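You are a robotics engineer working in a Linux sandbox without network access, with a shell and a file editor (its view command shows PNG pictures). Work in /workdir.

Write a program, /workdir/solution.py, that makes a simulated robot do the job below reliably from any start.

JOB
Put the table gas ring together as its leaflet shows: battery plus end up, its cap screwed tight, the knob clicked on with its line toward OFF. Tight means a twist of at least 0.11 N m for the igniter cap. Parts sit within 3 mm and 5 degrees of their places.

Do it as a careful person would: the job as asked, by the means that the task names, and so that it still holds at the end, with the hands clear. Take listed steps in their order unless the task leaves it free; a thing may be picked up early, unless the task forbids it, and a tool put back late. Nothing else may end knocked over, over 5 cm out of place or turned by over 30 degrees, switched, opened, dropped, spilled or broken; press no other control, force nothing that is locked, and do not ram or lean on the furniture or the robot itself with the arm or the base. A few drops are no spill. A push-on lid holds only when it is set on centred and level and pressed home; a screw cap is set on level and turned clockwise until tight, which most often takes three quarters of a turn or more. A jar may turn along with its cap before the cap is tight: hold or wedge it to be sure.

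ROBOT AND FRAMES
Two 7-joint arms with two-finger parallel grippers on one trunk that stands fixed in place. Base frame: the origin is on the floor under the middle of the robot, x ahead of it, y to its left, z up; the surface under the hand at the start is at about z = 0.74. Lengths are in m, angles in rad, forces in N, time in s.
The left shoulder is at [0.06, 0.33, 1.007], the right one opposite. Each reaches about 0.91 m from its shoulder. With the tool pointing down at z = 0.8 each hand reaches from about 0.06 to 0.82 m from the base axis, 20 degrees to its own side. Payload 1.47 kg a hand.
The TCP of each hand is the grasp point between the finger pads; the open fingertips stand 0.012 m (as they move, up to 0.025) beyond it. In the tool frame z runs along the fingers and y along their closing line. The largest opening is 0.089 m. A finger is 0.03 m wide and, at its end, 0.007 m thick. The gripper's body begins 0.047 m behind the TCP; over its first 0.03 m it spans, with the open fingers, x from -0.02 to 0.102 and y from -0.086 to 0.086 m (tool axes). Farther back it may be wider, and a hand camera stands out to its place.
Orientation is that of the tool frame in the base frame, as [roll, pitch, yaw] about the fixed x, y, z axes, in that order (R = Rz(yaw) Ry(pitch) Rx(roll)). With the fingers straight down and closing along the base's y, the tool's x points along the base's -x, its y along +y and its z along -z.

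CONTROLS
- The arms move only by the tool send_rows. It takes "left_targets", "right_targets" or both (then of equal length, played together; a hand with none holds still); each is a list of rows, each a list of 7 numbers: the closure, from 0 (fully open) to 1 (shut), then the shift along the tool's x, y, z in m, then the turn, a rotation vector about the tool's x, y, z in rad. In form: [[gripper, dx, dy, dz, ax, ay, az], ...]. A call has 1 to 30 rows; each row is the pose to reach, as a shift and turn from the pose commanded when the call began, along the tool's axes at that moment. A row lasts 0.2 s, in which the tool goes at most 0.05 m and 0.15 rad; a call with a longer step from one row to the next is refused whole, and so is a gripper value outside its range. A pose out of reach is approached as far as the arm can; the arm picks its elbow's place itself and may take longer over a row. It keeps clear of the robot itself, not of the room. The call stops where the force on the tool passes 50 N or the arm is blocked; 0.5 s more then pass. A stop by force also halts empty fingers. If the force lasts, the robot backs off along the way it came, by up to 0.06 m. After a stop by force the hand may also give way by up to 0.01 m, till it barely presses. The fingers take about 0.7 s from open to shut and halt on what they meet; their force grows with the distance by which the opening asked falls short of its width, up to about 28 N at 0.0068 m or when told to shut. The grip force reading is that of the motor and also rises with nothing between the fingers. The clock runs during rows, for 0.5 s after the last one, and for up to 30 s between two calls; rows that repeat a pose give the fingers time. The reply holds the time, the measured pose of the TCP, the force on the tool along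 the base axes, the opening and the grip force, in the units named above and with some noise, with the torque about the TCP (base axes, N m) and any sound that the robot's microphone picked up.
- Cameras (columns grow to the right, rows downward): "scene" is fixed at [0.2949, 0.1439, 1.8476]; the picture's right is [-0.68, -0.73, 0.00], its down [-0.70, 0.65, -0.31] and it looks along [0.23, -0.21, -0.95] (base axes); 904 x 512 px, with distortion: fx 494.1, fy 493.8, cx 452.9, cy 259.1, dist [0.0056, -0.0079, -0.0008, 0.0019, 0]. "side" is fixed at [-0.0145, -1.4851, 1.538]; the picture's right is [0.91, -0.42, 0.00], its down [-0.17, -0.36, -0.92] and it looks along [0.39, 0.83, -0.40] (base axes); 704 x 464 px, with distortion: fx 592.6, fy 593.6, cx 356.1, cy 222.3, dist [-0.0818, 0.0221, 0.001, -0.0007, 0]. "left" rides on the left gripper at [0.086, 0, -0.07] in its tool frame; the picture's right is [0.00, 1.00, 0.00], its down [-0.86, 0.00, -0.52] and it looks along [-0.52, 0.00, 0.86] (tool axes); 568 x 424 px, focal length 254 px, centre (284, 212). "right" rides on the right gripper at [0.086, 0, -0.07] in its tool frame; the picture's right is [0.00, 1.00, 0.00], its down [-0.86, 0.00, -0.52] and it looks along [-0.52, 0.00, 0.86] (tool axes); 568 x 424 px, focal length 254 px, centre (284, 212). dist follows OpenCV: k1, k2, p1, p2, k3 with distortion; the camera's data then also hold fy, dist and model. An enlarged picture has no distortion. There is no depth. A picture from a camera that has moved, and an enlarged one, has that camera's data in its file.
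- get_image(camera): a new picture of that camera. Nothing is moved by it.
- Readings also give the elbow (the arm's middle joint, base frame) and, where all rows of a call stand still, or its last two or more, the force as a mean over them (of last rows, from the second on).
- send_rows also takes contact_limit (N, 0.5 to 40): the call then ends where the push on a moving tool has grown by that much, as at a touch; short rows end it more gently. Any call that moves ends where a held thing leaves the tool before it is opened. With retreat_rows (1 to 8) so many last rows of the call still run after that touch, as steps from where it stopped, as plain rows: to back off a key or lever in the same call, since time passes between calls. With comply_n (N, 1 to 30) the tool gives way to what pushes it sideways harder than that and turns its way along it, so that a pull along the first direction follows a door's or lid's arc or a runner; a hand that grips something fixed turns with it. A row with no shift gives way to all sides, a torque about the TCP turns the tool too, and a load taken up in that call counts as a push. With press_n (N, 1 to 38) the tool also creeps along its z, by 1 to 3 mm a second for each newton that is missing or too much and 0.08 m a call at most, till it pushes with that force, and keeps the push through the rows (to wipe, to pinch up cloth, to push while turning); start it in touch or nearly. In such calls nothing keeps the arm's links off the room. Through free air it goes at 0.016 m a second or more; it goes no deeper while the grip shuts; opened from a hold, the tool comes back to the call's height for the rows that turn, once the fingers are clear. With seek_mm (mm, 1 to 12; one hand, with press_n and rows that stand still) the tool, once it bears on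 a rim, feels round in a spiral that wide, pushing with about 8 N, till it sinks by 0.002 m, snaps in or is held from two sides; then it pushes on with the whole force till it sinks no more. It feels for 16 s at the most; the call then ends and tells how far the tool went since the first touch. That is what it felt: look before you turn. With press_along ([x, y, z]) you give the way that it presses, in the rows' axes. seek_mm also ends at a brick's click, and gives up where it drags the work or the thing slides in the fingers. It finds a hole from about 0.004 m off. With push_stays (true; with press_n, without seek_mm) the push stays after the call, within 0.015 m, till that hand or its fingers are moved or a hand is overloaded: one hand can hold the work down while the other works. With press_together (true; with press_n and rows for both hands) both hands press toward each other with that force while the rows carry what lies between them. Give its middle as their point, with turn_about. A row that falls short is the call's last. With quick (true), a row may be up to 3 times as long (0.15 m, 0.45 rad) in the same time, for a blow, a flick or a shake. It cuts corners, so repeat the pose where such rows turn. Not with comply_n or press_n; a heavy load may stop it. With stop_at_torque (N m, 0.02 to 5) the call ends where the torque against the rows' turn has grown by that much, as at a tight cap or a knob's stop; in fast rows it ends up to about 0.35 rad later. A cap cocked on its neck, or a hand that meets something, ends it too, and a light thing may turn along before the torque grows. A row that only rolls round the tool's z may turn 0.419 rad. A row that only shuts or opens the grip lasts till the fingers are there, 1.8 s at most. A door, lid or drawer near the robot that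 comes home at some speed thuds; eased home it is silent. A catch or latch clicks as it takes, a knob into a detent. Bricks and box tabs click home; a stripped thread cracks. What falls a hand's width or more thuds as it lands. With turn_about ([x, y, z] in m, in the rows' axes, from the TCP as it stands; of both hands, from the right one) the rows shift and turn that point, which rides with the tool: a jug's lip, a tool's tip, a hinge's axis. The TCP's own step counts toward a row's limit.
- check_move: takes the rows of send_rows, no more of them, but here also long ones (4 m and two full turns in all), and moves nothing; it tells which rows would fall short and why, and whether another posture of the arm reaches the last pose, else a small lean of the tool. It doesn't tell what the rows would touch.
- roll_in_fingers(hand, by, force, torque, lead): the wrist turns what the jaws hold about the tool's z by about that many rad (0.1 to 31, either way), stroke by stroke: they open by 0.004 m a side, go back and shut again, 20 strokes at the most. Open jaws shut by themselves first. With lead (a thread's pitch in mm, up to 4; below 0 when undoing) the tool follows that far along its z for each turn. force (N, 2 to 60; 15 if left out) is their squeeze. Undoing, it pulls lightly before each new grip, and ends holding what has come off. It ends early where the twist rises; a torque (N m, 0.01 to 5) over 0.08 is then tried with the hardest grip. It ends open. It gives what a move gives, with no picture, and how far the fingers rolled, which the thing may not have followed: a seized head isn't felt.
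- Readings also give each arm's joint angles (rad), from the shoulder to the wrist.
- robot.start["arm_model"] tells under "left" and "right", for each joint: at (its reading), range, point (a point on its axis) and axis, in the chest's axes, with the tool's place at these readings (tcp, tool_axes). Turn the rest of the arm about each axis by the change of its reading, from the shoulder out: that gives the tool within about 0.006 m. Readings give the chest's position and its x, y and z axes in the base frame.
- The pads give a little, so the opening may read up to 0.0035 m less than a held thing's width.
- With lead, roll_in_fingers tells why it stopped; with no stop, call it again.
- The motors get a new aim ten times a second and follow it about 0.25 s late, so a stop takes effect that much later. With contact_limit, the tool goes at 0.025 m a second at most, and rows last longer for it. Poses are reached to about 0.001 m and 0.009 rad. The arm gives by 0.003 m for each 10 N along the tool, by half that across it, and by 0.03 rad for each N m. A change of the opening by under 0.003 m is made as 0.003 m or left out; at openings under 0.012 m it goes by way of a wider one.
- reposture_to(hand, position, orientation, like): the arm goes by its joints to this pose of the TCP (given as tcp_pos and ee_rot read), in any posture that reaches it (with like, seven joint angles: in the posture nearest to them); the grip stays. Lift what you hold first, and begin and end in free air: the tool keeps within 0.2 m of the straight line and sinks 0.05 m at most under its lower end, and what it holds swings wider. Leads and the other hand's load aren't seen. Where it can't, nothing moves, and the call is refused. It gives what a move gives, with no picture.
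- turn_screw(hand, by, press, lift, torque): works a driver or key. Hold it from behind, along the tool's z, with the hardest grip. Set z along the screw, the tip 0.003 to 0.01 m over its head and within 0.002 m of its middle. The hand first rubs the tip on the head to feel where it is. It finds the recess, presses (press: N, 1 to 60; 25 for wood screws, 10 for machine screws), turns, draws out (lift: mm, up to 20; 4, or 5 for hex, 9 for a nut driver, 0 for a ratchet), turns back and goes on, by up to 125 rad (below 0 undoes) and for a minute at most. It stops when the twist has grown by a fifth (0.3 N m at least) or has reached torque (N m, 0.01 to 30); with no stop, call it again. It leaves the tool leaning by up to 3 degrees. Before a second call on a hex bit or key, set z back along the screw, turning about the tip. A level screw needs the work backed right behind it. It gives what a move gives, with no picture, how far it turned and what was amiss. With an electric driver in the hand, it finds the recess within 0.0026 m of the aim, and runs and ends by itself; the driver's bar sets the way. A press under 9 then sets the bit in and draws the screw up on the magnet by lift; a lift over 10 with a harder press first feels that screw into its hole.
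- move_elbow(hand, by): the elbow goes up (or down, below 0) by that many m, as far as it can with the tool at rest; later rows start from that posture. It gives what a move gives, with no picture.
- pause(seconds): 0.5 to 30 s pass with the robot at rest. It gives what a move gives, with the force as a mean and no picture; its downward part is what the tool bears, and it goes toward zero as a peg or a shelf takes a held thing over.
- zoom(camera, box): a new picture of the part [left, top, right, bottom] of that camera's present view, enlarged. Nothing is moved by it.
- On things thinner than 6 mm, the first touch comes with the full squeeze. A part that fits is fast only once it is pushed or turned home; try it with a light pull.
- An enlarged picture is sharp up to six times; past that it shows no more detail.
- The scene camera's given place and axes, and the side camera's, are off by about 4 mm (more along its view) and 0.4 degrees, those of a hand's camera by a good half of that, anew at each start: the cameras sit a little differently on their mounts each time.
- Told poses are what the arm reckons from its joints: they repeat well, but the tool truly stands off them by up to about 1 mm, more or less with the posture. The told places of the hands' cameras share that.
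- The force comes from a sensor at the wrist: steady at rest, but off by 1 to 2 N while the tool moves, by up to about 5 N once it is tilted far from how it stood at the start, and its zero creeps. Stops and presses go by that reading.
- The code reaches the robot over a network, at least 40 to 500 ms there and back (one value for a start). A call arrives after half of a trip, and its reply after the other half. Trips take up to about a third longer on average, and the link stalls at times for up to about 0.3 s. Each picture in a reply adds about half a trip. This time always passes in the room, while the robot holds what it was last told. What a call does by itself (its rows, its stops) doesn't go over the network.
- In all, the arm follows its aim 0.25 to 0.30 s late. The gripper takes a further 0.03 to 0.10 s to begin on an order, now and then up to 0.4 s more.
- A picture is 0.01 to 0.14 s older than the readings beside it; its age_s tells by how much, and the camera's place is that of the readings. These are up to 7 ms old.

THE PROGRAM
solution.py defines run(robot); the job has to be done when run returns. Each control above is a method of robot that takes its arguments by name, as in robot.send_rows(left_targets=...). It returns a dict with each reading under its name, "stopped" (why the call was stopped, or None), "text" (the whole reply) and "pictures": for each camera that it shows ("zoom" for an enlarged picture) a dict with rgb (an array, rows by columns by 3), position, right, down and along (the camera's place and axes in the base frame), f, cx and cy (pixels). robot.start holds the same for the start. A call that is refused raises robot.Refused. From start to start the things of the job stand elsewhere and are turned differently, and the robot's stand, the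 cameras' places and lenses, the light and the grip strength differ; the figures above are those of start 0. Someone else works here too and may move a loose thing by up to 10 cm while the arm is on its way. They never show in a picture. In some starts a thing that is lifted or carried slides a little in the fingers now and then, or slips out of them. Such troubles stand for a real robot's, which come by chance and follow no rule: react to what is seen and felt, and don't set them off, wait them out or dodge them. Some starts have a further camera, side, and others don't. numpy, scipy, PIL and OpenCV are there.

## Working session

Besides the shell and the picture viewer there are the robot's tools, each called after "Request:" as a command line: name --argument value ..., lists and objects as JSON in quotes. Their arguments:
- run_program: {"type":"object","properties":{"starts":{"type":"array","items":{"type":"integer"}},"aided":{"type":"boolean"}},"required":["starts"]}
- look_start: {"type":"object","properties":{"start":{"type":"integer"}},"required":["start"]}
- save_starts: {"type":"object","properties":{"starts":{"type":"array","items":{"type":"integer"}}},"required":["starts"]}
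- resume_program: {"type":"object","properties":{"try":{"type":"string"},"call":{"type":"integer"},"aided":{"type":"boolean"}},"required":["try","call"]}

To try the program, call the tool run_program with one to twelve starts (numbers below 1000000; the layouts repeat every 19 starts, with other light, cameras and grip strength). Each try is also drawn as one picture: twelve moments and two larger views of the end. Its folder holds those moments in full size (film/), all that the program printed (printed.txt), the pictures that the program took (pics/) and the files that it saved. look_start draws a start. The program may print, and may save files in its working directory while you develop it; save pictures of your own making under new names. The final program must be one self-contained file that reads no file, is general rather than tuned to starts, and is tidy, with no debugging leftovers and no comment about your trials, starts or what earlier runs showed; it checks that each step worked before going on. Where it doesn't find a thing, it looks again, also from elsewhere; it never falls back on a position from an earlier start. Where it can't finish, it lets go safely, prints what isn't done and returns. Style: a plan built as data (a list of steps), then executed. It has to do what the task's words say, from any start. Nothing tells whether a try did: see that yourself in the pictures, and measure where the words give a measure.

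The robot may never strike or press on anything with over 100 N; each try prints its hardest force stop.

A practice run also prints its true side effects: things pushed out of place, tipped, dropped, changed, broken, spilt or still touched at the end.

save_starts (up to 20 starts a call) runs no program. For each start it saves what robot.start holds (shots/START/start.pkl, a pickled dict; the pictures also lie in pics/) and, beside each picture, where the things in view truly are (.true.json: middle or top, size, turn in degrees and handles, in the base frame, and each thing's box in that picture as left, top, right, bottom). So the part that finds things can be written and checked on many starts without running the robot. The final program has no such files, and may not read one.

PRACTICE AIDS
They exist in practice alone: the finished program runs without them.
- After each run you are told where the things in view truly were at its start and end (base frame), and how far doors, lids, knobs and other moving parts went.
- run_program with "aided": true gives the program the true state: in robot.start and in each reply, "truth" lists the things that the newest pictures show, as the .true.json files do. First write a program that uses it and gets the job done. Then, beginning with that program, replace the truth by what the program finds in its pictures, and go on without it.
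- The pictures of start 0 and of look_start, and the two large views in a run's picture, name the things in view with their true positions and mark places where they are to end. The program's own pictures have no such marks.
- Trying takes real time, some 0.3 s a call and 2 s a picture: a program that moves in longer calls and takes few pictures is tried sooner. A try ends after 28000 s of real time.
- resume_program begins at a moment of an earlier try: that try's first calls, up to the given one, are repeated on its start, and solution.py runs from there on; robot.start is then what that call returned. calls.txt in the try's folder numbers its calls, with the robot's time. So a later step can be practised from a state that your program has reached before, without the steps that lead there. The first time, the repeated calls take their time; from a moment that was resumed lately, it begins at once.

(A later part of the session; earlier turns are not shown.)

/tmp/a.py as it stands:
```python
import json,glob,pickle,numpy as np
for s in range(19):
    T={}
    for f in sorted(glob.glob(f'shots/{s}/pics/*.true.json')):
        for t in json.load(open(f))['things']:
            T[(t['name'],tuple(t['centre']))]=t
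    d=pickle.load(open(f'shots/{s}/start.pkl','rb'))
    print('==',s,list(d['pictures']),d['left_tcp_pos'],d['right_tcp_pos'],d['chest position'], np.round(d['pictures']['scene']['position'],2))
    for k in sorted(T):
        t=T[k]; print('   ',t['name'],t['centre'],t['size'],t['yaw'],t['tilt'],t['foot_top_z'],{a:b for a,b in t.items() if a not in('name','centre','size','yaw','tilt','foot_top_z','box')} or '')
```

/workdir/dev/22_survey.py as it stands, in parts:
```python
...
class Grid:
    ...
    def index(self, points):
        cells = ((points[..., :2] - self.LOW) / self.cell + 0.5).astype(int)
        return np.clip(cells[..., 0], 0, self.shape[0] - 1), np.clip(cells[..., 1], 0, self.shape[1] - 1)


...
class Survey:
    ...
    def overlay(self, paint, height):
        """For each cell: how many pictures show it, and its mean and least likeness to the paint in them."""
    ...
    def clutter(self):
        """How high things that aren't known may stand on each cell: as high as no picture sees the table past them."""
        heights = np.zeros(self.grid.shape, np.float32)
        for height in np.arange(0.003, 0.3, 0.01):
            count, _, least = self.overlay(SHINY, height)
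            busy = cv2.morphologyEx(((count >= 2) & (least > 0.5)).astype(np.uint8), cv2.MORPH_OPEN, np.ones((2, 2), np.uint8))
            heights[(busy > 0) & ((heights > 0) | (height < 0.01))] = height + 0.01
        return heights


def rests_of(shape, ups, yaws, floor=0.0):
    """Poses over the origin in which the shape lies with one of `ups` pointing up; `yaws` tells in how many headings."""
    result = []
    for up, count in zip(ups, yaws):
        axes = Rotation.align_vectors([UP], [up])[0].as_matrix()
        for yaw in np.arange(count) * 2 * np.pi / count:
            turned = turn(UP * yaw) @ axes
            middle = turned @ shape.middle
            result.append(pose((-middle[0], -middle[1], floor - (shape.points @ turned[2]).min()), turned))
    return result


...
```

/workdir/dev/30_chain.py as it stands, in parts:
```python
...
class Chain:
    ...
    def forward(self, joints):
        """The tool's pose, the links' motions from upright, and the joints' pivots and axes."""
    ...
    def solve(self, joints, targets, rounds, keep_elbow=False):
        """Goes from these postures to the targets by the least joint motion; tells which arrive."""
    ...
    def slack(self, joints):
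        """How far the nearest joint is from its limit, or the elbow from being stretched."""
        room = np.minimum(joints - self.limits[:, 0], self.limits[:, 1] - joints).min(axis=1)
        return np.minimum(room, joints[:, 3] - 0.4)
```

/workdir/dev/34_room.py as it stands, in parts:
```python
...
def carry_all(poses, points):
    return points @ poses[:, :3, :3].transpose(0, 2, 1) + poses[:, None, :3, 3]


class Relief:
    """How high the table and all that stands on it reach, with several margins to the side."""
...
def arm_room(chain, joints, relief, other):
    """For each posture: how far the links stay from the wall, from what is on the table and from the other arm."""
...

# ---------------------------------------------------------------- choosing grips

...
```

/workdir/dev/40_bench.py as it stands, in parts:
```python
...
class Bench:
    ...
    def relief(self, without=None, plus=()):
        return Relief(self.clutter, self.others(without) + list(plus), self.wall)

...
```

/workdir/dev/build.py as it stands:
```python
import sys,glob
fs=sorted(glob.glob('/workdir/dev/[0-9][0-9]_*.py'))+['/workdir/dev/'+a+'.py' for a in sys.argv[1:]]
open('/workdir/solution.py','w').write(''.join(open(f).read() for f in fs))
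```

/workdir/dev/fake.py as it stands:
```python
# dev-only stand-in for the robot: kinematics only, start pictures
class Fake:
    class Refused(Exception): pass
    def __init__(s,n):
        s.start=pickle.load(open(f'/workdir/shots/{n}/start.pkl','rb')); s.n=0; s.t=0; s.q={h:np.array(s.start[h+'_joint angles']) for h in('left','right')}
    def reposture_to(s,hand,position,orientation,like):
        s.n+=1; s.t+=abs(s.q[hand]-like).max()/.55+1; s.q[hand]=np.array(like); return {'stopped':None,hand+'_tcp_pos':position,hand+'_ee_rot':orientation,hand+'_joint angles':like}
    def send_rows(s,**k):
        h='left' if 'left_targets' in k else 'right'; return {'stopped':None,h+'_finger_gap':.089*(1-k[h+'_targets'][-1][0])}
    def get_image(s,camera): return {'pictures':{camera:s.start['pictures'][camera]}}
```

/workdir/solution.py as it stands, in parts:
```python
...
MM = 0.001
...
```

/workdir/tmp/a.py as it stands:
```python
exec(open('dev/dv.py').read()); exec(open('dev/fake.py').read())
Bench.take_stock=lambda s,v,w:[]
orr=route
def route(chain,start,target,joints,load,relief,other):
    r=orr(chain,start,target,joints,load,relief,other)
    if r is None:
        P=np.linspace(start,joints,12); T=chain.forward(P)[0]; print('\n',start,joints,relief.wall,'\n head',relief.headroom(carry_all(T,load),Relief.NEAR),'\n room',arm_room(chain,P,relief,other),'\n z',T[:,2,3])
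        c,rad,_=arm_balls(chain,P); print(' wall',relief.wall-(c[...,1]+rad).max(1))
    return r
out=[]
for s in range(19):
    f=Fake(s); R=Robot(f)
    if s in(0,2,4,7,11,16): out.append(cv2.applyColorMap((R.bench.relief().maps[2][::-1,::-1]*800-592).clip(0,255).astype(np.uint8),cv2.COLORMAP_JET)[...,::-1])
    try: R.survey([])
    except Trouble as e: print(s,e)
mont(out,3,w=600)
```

View /workdir/tmp/m.png

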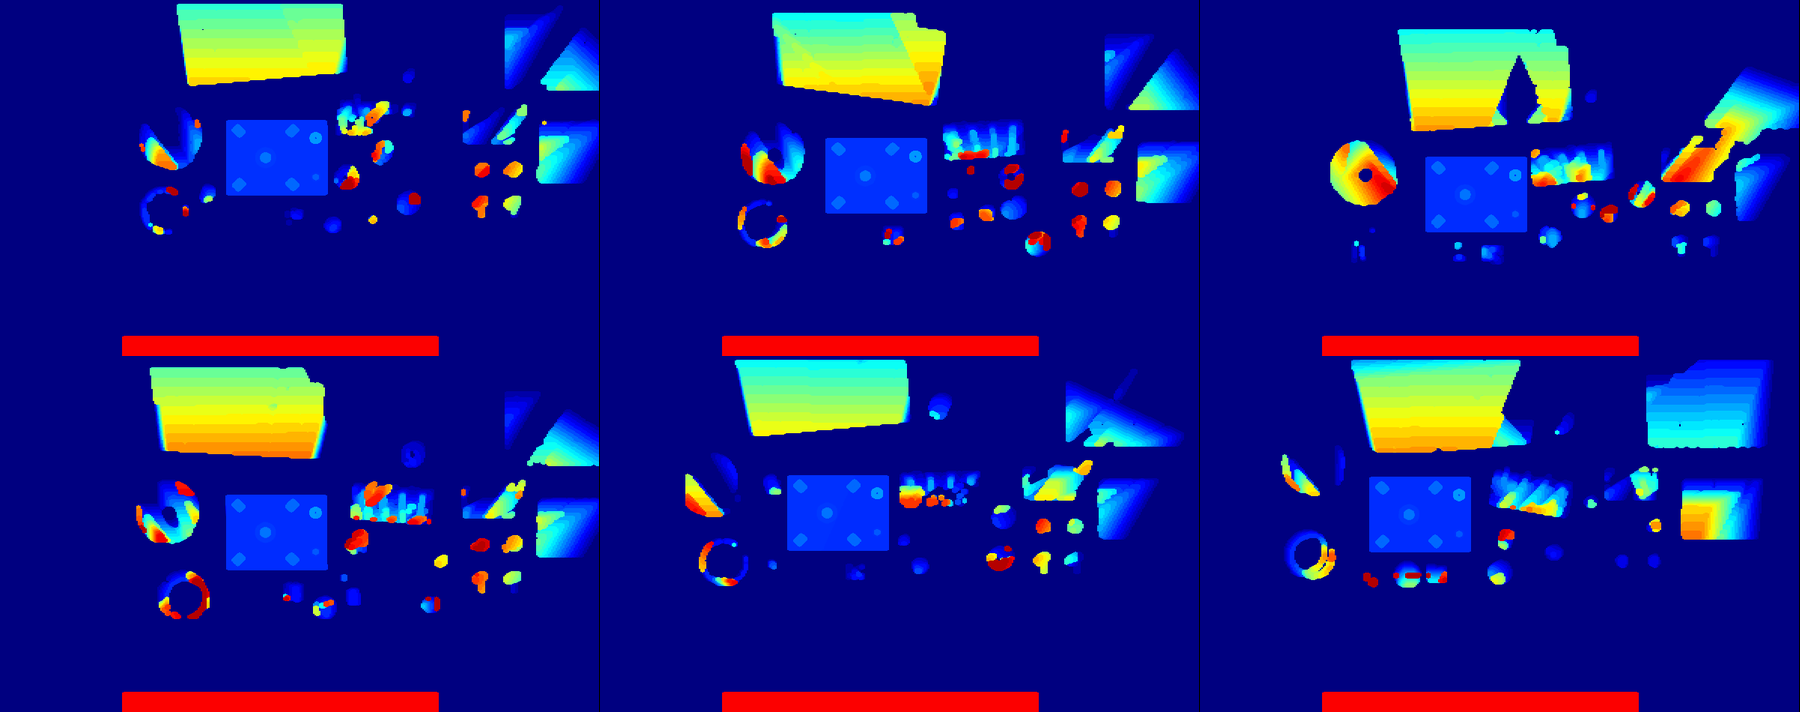

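```bash
cd /workdir; python3 - <<'E'
p='dev/22_survey.py'; s=open(p).read()
old=s[s.index("        heights = np.zeros(self.grid.shape, np.float32)\n        for height in np.arange(0.003"):s.index("def rests_of")]
new='''        count, _, least = self.overlay(SHINY, 0.003)
        foot = cv2.morphologyEx(((count >= 2) & (least > 0.5)).astype(np.uint8), cv2.MORPH_OPEN, np.ones((2, 2), np.uint8)) > 0
        heights, unbroken = foot * np.float32(0.015), foot.copy()
        for height in np.arange(0.015, 0.28, 0.01):
            count, _, least = self.overlay(SHINY, height)
            unbroken &= (least > 0.5) | (count == 0)
            heights[unbroken | (foot & (count >= 4) & (least > 0.5))] = height + 0.01
        return cv2.morphologyEx(heights, cv2.MORPH_OPEN, np.ones((2, 2), np.uint8))


'''
s=s.replace(old,new); open(p,'w').write(s)
p='dev/34_room.py'; s=open(p).read()
old=s[s.index("def route("):s.index("# ---------------------------------------------------------------- choosing grips")]
new='''def ways(chain, start, end):
    """Lists of postures that lead from start to end: low and straight ones first, then roundabout ones."""
    ends = np.array([start, end])
    tools = chain.forward(ends)[0]
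    for level in np.arange(tools[:, 2, 3].min(), max(tools[:, 2, 3].max(), 1.15) + 0.03, 0.015):
        raised = tools.copy()
        raised[:, 2, 3] = np.maximum(tools[:, 2, 3], level)
        lifted, arrived = chain.solve(ends, raised, 8, keep_elbow=True)
        lifted[~arrived] = ends[~arrived]
        for pieces in (1, 2, 4):
            vias = np.linspace(*lifted, pieces + 1)
            straight = chain.forward(vias)[0]
            straight[:, :3, 3] = np.linspace(*straight[[0, -1], :3, 3], pieces + 1)
            vias, arrived = chain.solve(vias, straight, 8, keep_elbow=True)
            swung = chain.forward((vias[1:] + vias[:-1]) / 2)[0][:, 2, 3] - (straight[1:, 2, 3] + straight[:-1, 2, 3]) / 2
            if arrived.all() and abs(swung).max() < 0.025:
                yield [start, *vias, end]
    for detour, size in zip(SCATTER, np.linspace(0.1, 0.7, 120)):
        yield [start, lifted[0], lifted.mean(axis=0) + np.r_[detour, 0] * size, lifted[1], end]


def route(chain, start, target, joints, load, relief, other):
    """Poses and postures by which the arm gets to a target with its load of points, or None."""
    def free(a, b):
        postures = np.linspace(a, b, int(abs(b - a).max() / 0.03) + 3)
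        tools = chain.forward(postures)[0]
        points = carry_all(tools, load)
        headroom = relief.headroom(points, Relief.NEAR) - 6 * MM
        room = np.minimum(arm_room(chain, postures, relief, other), relief.wall - points[..., 1].max(axis=1)) - 0.015
        sag = min(tools[0, 2, 3], tools[-1, 2, 3]) - tools[:, 2, 3].min()
        return sag < 0.04 and all(gap.min() > min(0, gap[0] - MM if a is postures_from else 0, gap[-1] - MM if b is joints else 0)
                                  for gap in (headroom, room))

    for way in ways(chain, start, joints):
        postures_from, *vias = [a for a, b in zip(way, way[1:]) if abs(a - b).max() > 0.01] or [start]
        way = [postures_from, *vias, joints]
        if chain.slack(np.array(way[1:])).min() > 0.03 and all(map(free, way, way[1:])):
            return [(chain.forward(via[None])[0][0], via) for via in vias] + [(target, joints)]
    return None


'''
new=new.replace("postures_from","first")
s=s.replace(old,new); open(p,'w').write(s)
E
python3 tmp/a.py; python3 dev/build.py log t1; python3 -c "import solution"
```

```text
(no output)
```

Request:
run_program --starts '[0,2,4,11,13,16]'

```text
start 0: the program ran to its end; ended at 45 s after 29 calls; force stops 0; side effects: none; picture: runs/008_start0/film.png
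truly, at the start (base frame, m): drip pan middle [0.674, 0.287, 0.748], turned -119.0 degrees; burner body middle [0.626, -0.274, 0.758], turned 4.0 degrees; brass flame ring middle [0.57, -0.183, 0.747], turned 82.0 degrees; black burner cap middle [0.502, -0.346, 0.747], turned -84.0 degrees; small brass crown middle [0.836, -0.347, 0.751], turned 23.0 degrees; wind shield ring middle [0.478, 0.303, 0.76], turned -15.0 degrees; pot support middle [0.725, -0.184, 0.789], turned -3.0 degrees; pot support middle [0.722, -0.236, 0.789], turned -3.0 degrees; pot support middle [0.72, -0.288, 0.789], turned -3.0 degrees; pot support middle [0.717, -0.34, 0.789], turned -3.0 degrees; battery middle [0.46, -0.25, 0.765], turned 121.0 degrees; igniter cap middle [0.524, 0.191, 0.755], turned -109.0 degrees; gas knob middle [0.444, -0.145, 0.754], turned -164.0 degrees; wooden cell stand middle [0.465, -0.04, 0.75], turned -90.0 degrees; pump head middle [0.486, -0.535, 0.751], turned -90.0 degrees; table gas ring middle [0.641, 0.01, 0.784], turned -90.0 degrees
truly, at the end (base frame, m): drip pan middle [0.674, 0.287, 0.748], turned -119.0 degrees; burner body middle [0.626, -0.274, 0.758], turned 4.0 degrees; brass flame ring middle [0.57, -0.183, 0.747], turned 82.0 degrees; black burner cap middle [0.502, -0.346, 0.747], turned -84.0 degrees; small brass crown middle [0.836, -0.347, 0.751], turned 23.0 degrees; wind shield ring middle [0.478, 0.303, 0.76], turned -15.0 degrees; pot support middle [0.725, -0.184, 0.789], turned -3.0 degrees; pot support middle [0.722, -0.236, 0.789], turned -3.0 degrees; pot support middle [0.72, -0.288, 0.789], turned -3.0 degrees; pot support middle [0.717, -0.34, 0.789], turned -3.0 degrees; battery middle [0.46, -0.25, 0.765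], turned 121.0 degrees; igniter cap middle [0.524, 0.191, 0.755], turned -109.0 degrees; gas knob middle [0.444, -0.145, 0.754], turned -164.0 degrees; soap pump middle [0.705, -0.53, 0.824], turned -90.0 degrees; soap pump middle [0.705, -0.59, 0.824], turned -90.0 degrees; screw collar middle [0.585, -0.535, 0.749], turned -90.0 degrees
missing ['black cap', 'igniter cap'] t 44.8 53

start 2: the program ran to its end; ended at 44 s after 28 calls; force stops 0; side effects: none; picture: runs/008_start2/film.png
truly, at the start (base frame, m): drip pan middle [0.629, 0.279, 0.748], turned 88.0 degrees; burner body middle [0.484, -0.362, 0.758], turned 94.0 degrees; brass flame ring middle [0.571, -0.356, 0.747], turned 176.0 degrees; black burner cap middle [0.393, -0.427, 0.747], turned -72.0 degrees; small brass crown middle [0.526, -0.2, 0.751], turned 106.0 degrees; wind shield ring middle [0.442, 0.304, 0.76], turned 51.0 degrees; pot support middle [0.661, -0.204, 0.789], turned 4.0 degrees; pot support middle [0.665, -0.256, 0.789], turned 4.0 degrees; pot support middle [0.668, -0.308, 0.789], turned 4.0 degrees; pot support middle [0.672, -0.36, 0.789], turned 4.0 degrees; battery middle [0.59, -0.248, 0.765], turned 55.0 degrees; igniter cap middle [0.454, -0.21, 0.755], turned 100.0 degrees; gas knob middle [0.476, -0.291, 0.754], turned 3.0 degrees; pump head middle [0.436, -0.535, 0.751], turned -90.0 degrees; wooden cell stand middle [0.415, -0.04, 0.75], turned -90.0 degrees; soap pump middle [0.655, -0.53, 0.824], turned -90.0 degrees
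truly, at the end (base frame, m): drip pan middle [0.629, 0.279, 0.748], turned 88.0 degrees; burner body middle [0.484, -0.362, 0.758], turned 94.0 degrees; brass flame ring middle [0.571, -0.356, 0.747], turned 176.0 degrees; black burner cap middle [0.393, -0.427, 0.747], turned -72.0 degrees; small brass crown middle [0.526, -0.2, 0.751], turned 106.0 degrees; wind shield ring middle [0.442, 0.304, 0.76], turned 51.0 degrees; pot support middle [0.661, -0.204, 0.789], turned 4.0 degrees; pot support middle [0.665, -0.256, 0.789], turned 4.0 degrees; pot support middle [0.668, -0.308, 0.789], turned 4.0 degrees; pot support middle [0.672, -0.36, 0.789], turned 4.0 degrees; battery middle [0.59, -0.248, 0.765], turned 55.0 degrees; igniter cap middle [0.454, -0.21, 0.755], turned 100.0 degrees; gas knob middle [0.476, -0.291, 0.754], turned 3.0 degrees; soap pump middle [0.655, -0.53, 0.824], turned -90.0 degrees; soap pump middle [0.655, -0.59, 0.824], turned -90.0 degrees; pump head middle [0.436, -0.535, 0.751], turned -90.0 degrees
missing [] t 43.2 61

start 4: the program ran to its end; ended at 39 s after 26 calls; force stops 0; side effects: none; picture: runs/008_start4/film.png
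truly, at the start (base frame, m): drip pan middle [0.578, 0.302, 0.748], turned -98.0 degrees; burner body middle [0.411, -0.192, 0.758], turned 144.0 degrees; brass flame ring middle [0.525, -0.436, 0.747], turned -5.0 degrees; black burner cap middle [0.495, -0.279, 0.747], turned -92.0 degrees; small brass crown middle [0.784, -0.301, 0.751], turned 92.0 degrees; wind shield ring middle [0.371, 0.254, 0.76], turned 79.0 degrees; pot support middle [0.592, -0.175, 0.789], turned 6.0 degrees; pot support middle [0.598, -0.227, 0.789], turned 6.0 degrees; pot support middle [0.603, -0.279, 0.789], turned 6.0 degrees; pot support middle [0.608, -0.331, 0.789], turned 6.0 degrees; battery middle [0.391, 0.054, 0.765], turned 49.0 degrees; igniter cap middle [0.34, 0.054, 0.755], turned -133.0 degrees; gas knob middle [0.473, -0.35, 0.754], turned 74.0 degrees; table gas ring middle [0.541, 0.01, 0.784], turned -90.0 degrees; soap pump middle [0.605, -0.53, 0.824], turned -90.0 degrees; wooden drying block middle [0.605, -0.252, 0.754], turned -84.0 degrees
truly, at the end (base frame, m): drip pan middle [0.578, 0.302, 0.748], turned -98.0 degrees; burner body middle [0.411, -0.192, 0.758], turned 144.0 degrees; brass flame ring middle [0.525, -0.436, 0.747], turned -5.0 degrees; black burner cap middle [0.495, -0.279, 0.747], turned -92.0 degrees; small brass crown middle [0.784, -0.301, 0.751], turned 92.0 degrees; wind shield ring middle [0.371, 0.254, 0.76], turned 79.0 degrees; pot support middle [0.592, -0.175, 0.789], turned 6.0 degrees; pot support middle [0.598, -0.227, 0.789], turned 6.0 degrees; pot support middle [0.603, -0.279, 0.789], turned 6.0 degrees; pot support middle [0.608, -0.331, 0.789], turned 6.0 degrees; battery middle [0.391, 0.054, 0.765],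 turned 49.0 degrees; igniter cap middle [0.34, 0.054, 0.755], turned -133.0 degrees; gas knob middle [0.473, -0.35, 0.754], turned 74.0 degrees; soap pump middle [0.605, -0.53, 0.824], turned -90.0 degrees; soap pump middle [0.605, -0.59, 0.824], turned -90.0 degrees; pump head middle [0.386, -0.535, 0.751], turned -90.0 degrees
missing ['drip pan', 'igniter cap'] t 38.3 55

start 11: the program ran to its end; ended at 35 s after 22 calls; force stops 0; side effects: none; picture: runs/008_start11/film.png
truly, at the start (base frame, m): drip pan middle [0.694, 0.438, 0.748], turned -126.0 degrees; burner body middle [0.898, -0.165, 0.758], turned -100.0 degrees; brass flame ring middle [0.503, -0.327, 0.747], turned -67.0 degrees; black burner cap middle [0.613, -0.336, 0.747], turned -82.0 degrees; small brass crown middle [0.548, -0.07, 0.751], turned 150.0 degrees; wind shield ring middle [0.49, 0.404, 0.76], turned -172.0 degrees; pot support middle [0.68, -0.09, 0.789], turned 1.0 degrees; pot support middle [0.681, -0.142, 0.789], turned 1.0 degrees; pot support middle [0.682, -0.194, 0.789], turned 1.0 degrees; pot support middle [0.683, -0.246, 0.789], turned 1.0 degrees; battery middle [0.485, 0.28, 0.765], turned 79.0 degrees; igniter cap middle [0.7, 0.283, 0.755], turned 113.0 degrees; gas knob middle [0.483, -0.113, 0.754], turned -176.0 degrees; wooden cell stand middle [0.465, 0.06, 0.75], turned -90.0 degrees; wooden drying block middle [0.687, -0.168, 0.754], turned -89.0 degrees; pump head middle [0.486, -0.435, 0.751], turned -90.0 degrees
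truly, at the end (base frame, m): drip pan middle [0.694, 0.438, 0.748], turned -126.0 degrees; burner body middle [0.898, -0.165, 0.758], turned -100.0 degrees; brass flame ring middle [0.503, -0.327, 0.747], turned -67.0 degrees; black burner cap middle [0.613, -0.336, 0.747], turned -82.0 degrees; small brass crown middle [0.548, -0.07, 0.751], turned 150.0 degrees; wind shield ring middle [0.49, 0.404, 0.76], turned -172.0 degrees; pot support middle [0.68, -0.09, 0.789], turned 1.0 degrees; pot support middle [0.681, -0.142, 0.789], turned 1.0 degrees; pot support middle [0.682, -0.194, 0.789], turned 1.0 degrees; pot support middle [0.683, -0.246, 0.789], turned 1.0 degrees; battery middle [0.485, 0.28, 0.765], turned 79.0 degrees; igniter cap middle [0.7, 0.283, 0.755], turned 113.0 degrees; gas knob middle [0.483, -0.113, 0.754], turned -176.0 degrees; soap pump middle [0.705, -0.43, 0.824], turned -90.0 degrees; soap pump middle [0.705, -0.49, 0.824], turned -90.0 degrees; pump head middle [0.486, -0.435, 0.751], turned -90.0 degrees
missing ['drip pan', 'black cap', 'igniter cap'] t 33.9 52

start 13: the program ran to its end; ended at 48 s after 26 calls; force stops 0; side effects: none; picture: runs/008_start13/film.png
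truly, at the start (base frame, m): drip pan middle [0.586, 0.394, 0.748], turned -94.0 degrees; burner body middle [0.323, -0.04, 0.758], turned -88.0 degrees; brass flame ring middle [0.401, -0.321, 0.747], turned -175.0 degrees; black burner cap middle [0.502, -0.339, 0.747], turned -23.0 degrees; small brass crown middle [0.602, -0.326, 0.751], turned 119.0 degrees; wind shield ring middle [0.403, 0.375, 0.76], turned -162.0 degrees; pot support middle [0.555, -0.09, 0.789], turned 0.0 degrees; pot support middle [0.555, -0.142, 0.789], turned 0.0 degrees; pot support middle [0.555, -0.194, 0.789], turned 0.0 degrees; pot support middle [0.555, -0.246, 0.789], turned 0.0 degrees; battery middle [0.264, 0.045, 0.765], turned -149.0 degrees; igniter cap middle [0.274, 0.313, 0.755], turned -180.0 degrees; gas knob middle [0.392, -0.131, 0.754], turned -124.0 degrees; table gas ring middle [0.491, 0.11, 0.784], turned -90.0 degrees; wooden cell stand middle [0.315, 0.06, 0.75], turned -90.0 degrees; wooden drying block middle [0.56, -0.168, 0.754], turned -90.0 degrees
truly, at the end (base frame, m): drip pan middle [0.586, 0.394, 0.748], turned -94.0 degrees; burner body middle [0.323, -0.04, 0.758], turned -88.0 degrees; brass flame ring middle [0.401, -0.321, 0.747], turned -175.0 degrees; black burner cap middle [0.502, -0.339, 0.747], turned -23.0 degrees; small brass crown middle [0.602, -0.326, 0.751], turned 119.0 degrees; wind shield ring middle [0.403, 0.375, 0.76], turned -162.0 degrees; pot support middle [0.555, -0.09, 0.789], turned 0.0 degrees; pot support middle [0.555, -0.142, 0.789], turned 0.0 degrees; pot support middle [0.555, -0.194, 0.789], turned 0.0 degrees; pot support middle [0.555, -0.246, 0.789], turned 0.0 degrees; battery middle [0.264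, 0.045, 0.765], turned -149.0 degrees; igniter cap middle [0.274, 0.313, 0.755], turned -180.0 degrees; gas knob middle [0.392, -0.131, 0.754], turned -124.0 degrees; soap pump middle [0.555, -0.43, 0.824], turned -90.0 degrees; soap pump middle [0.555, -0.49, 0.824], turned -90.0 degrees; pump head middle [0.336, -0.435, 0.751], turned -90.0 degrees
missing ['black cap', 'igniter cap'] t 46.3 62

start 16: the program ran to its end; ended at 32 s after 24 calls; force stops 0; side effects: none; picture: runs/008_start16/film.png
truly, at the start (base frame, m): drip pan middle [0.755, 0.436, 0.748], turned 1.0 degrees; burner body middle [0.457, 0.187, 0.758], turned 107.0 degrees; brass flame ring middle [0.872, -0.223, 0.747], turned 63.0 degrees; black burner cap middle [0.469, -0.058, 0.747], turned 124.0 degrees; small brass crown middle [0.655, -0.298, 0.751], turned -25.0 degrees; wind shield ring middle [0.513, 0.444, 0.76], turned -106.0 degrees; pot support middle [0.688, -0.065, 0.789], turned -10.0 degrees; pot support middle [0.679, -0.116, 0.789], turned -10.0 degrees; pot support middle [0.67, -0.167, 0.789], turned -10.0 degrees; pot support middle [0.661, -0.218, 0.789], turned -10.0 degrees; battery middle [0.443, 0.281, 0.765], turned -58.0 degrees; igniter cap middle [0.555, -0.073, 0.755], turned -104.0 degrees; gas knob middle [0.522, -0.202, 0.754], turned -18.0 degrees; wooden cell stand middle [0.465, 0.11, 0.75], turned -90.0 degrees; pump head middle [0.486, -0.47, 0.751], turned -90.0 degrees; table gas ring middle [0.641, 0.16, 0.784], turned -90.0 degrees
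truly, at the end (base frame, m): drip pan middle [0.755, 0.436, 0.748], turned 1.0 degrees; burner body middle [0.457, 0.187, 0.758], turned 107.0 degrees; brass flame ring middle [0.872, -0.223, 0.747], turned 63.0 degrees; black burner cap middle [0.469, -0.058, 0.747], turned 124.0 degrees; small brass crown middle [0.655, -0.298, 0.751], turned -25.0 degrees; wind shield ring middle [0.513, 0.444, 0.76], turned -106.0 degrees; pot support middle [0.688, -0.065, 0.789], turned -10.0 degrees; pot support middle [0.679, -0.116, 0.789], turned -10.0 degrees; pot support middle [0.67, -0.167, 0.789], turned -10.0 degrees; pot support middle [0.661, -0.218, 0.789], turned -10.0 degrees; battery middle [0.443, 0.281, 0.765], turned -58.0 degrees; igniter cap middle [0.555, -0.073, 0.755], turned -104.0 degrees; gas knob middle [0.522, -0.202, 0.754], turned -18.0 degrees; soap pump middle [0.705, -0.38, 0.824], turned -90.0 degrees; soap pump middle [0.705, -0.44, 0.824], turned -90.0 degrees; screw collar middle [0.585, -0.385, 0.749], turned -90.0 degrees
missing ['drip pan'] t 31.8 44
```

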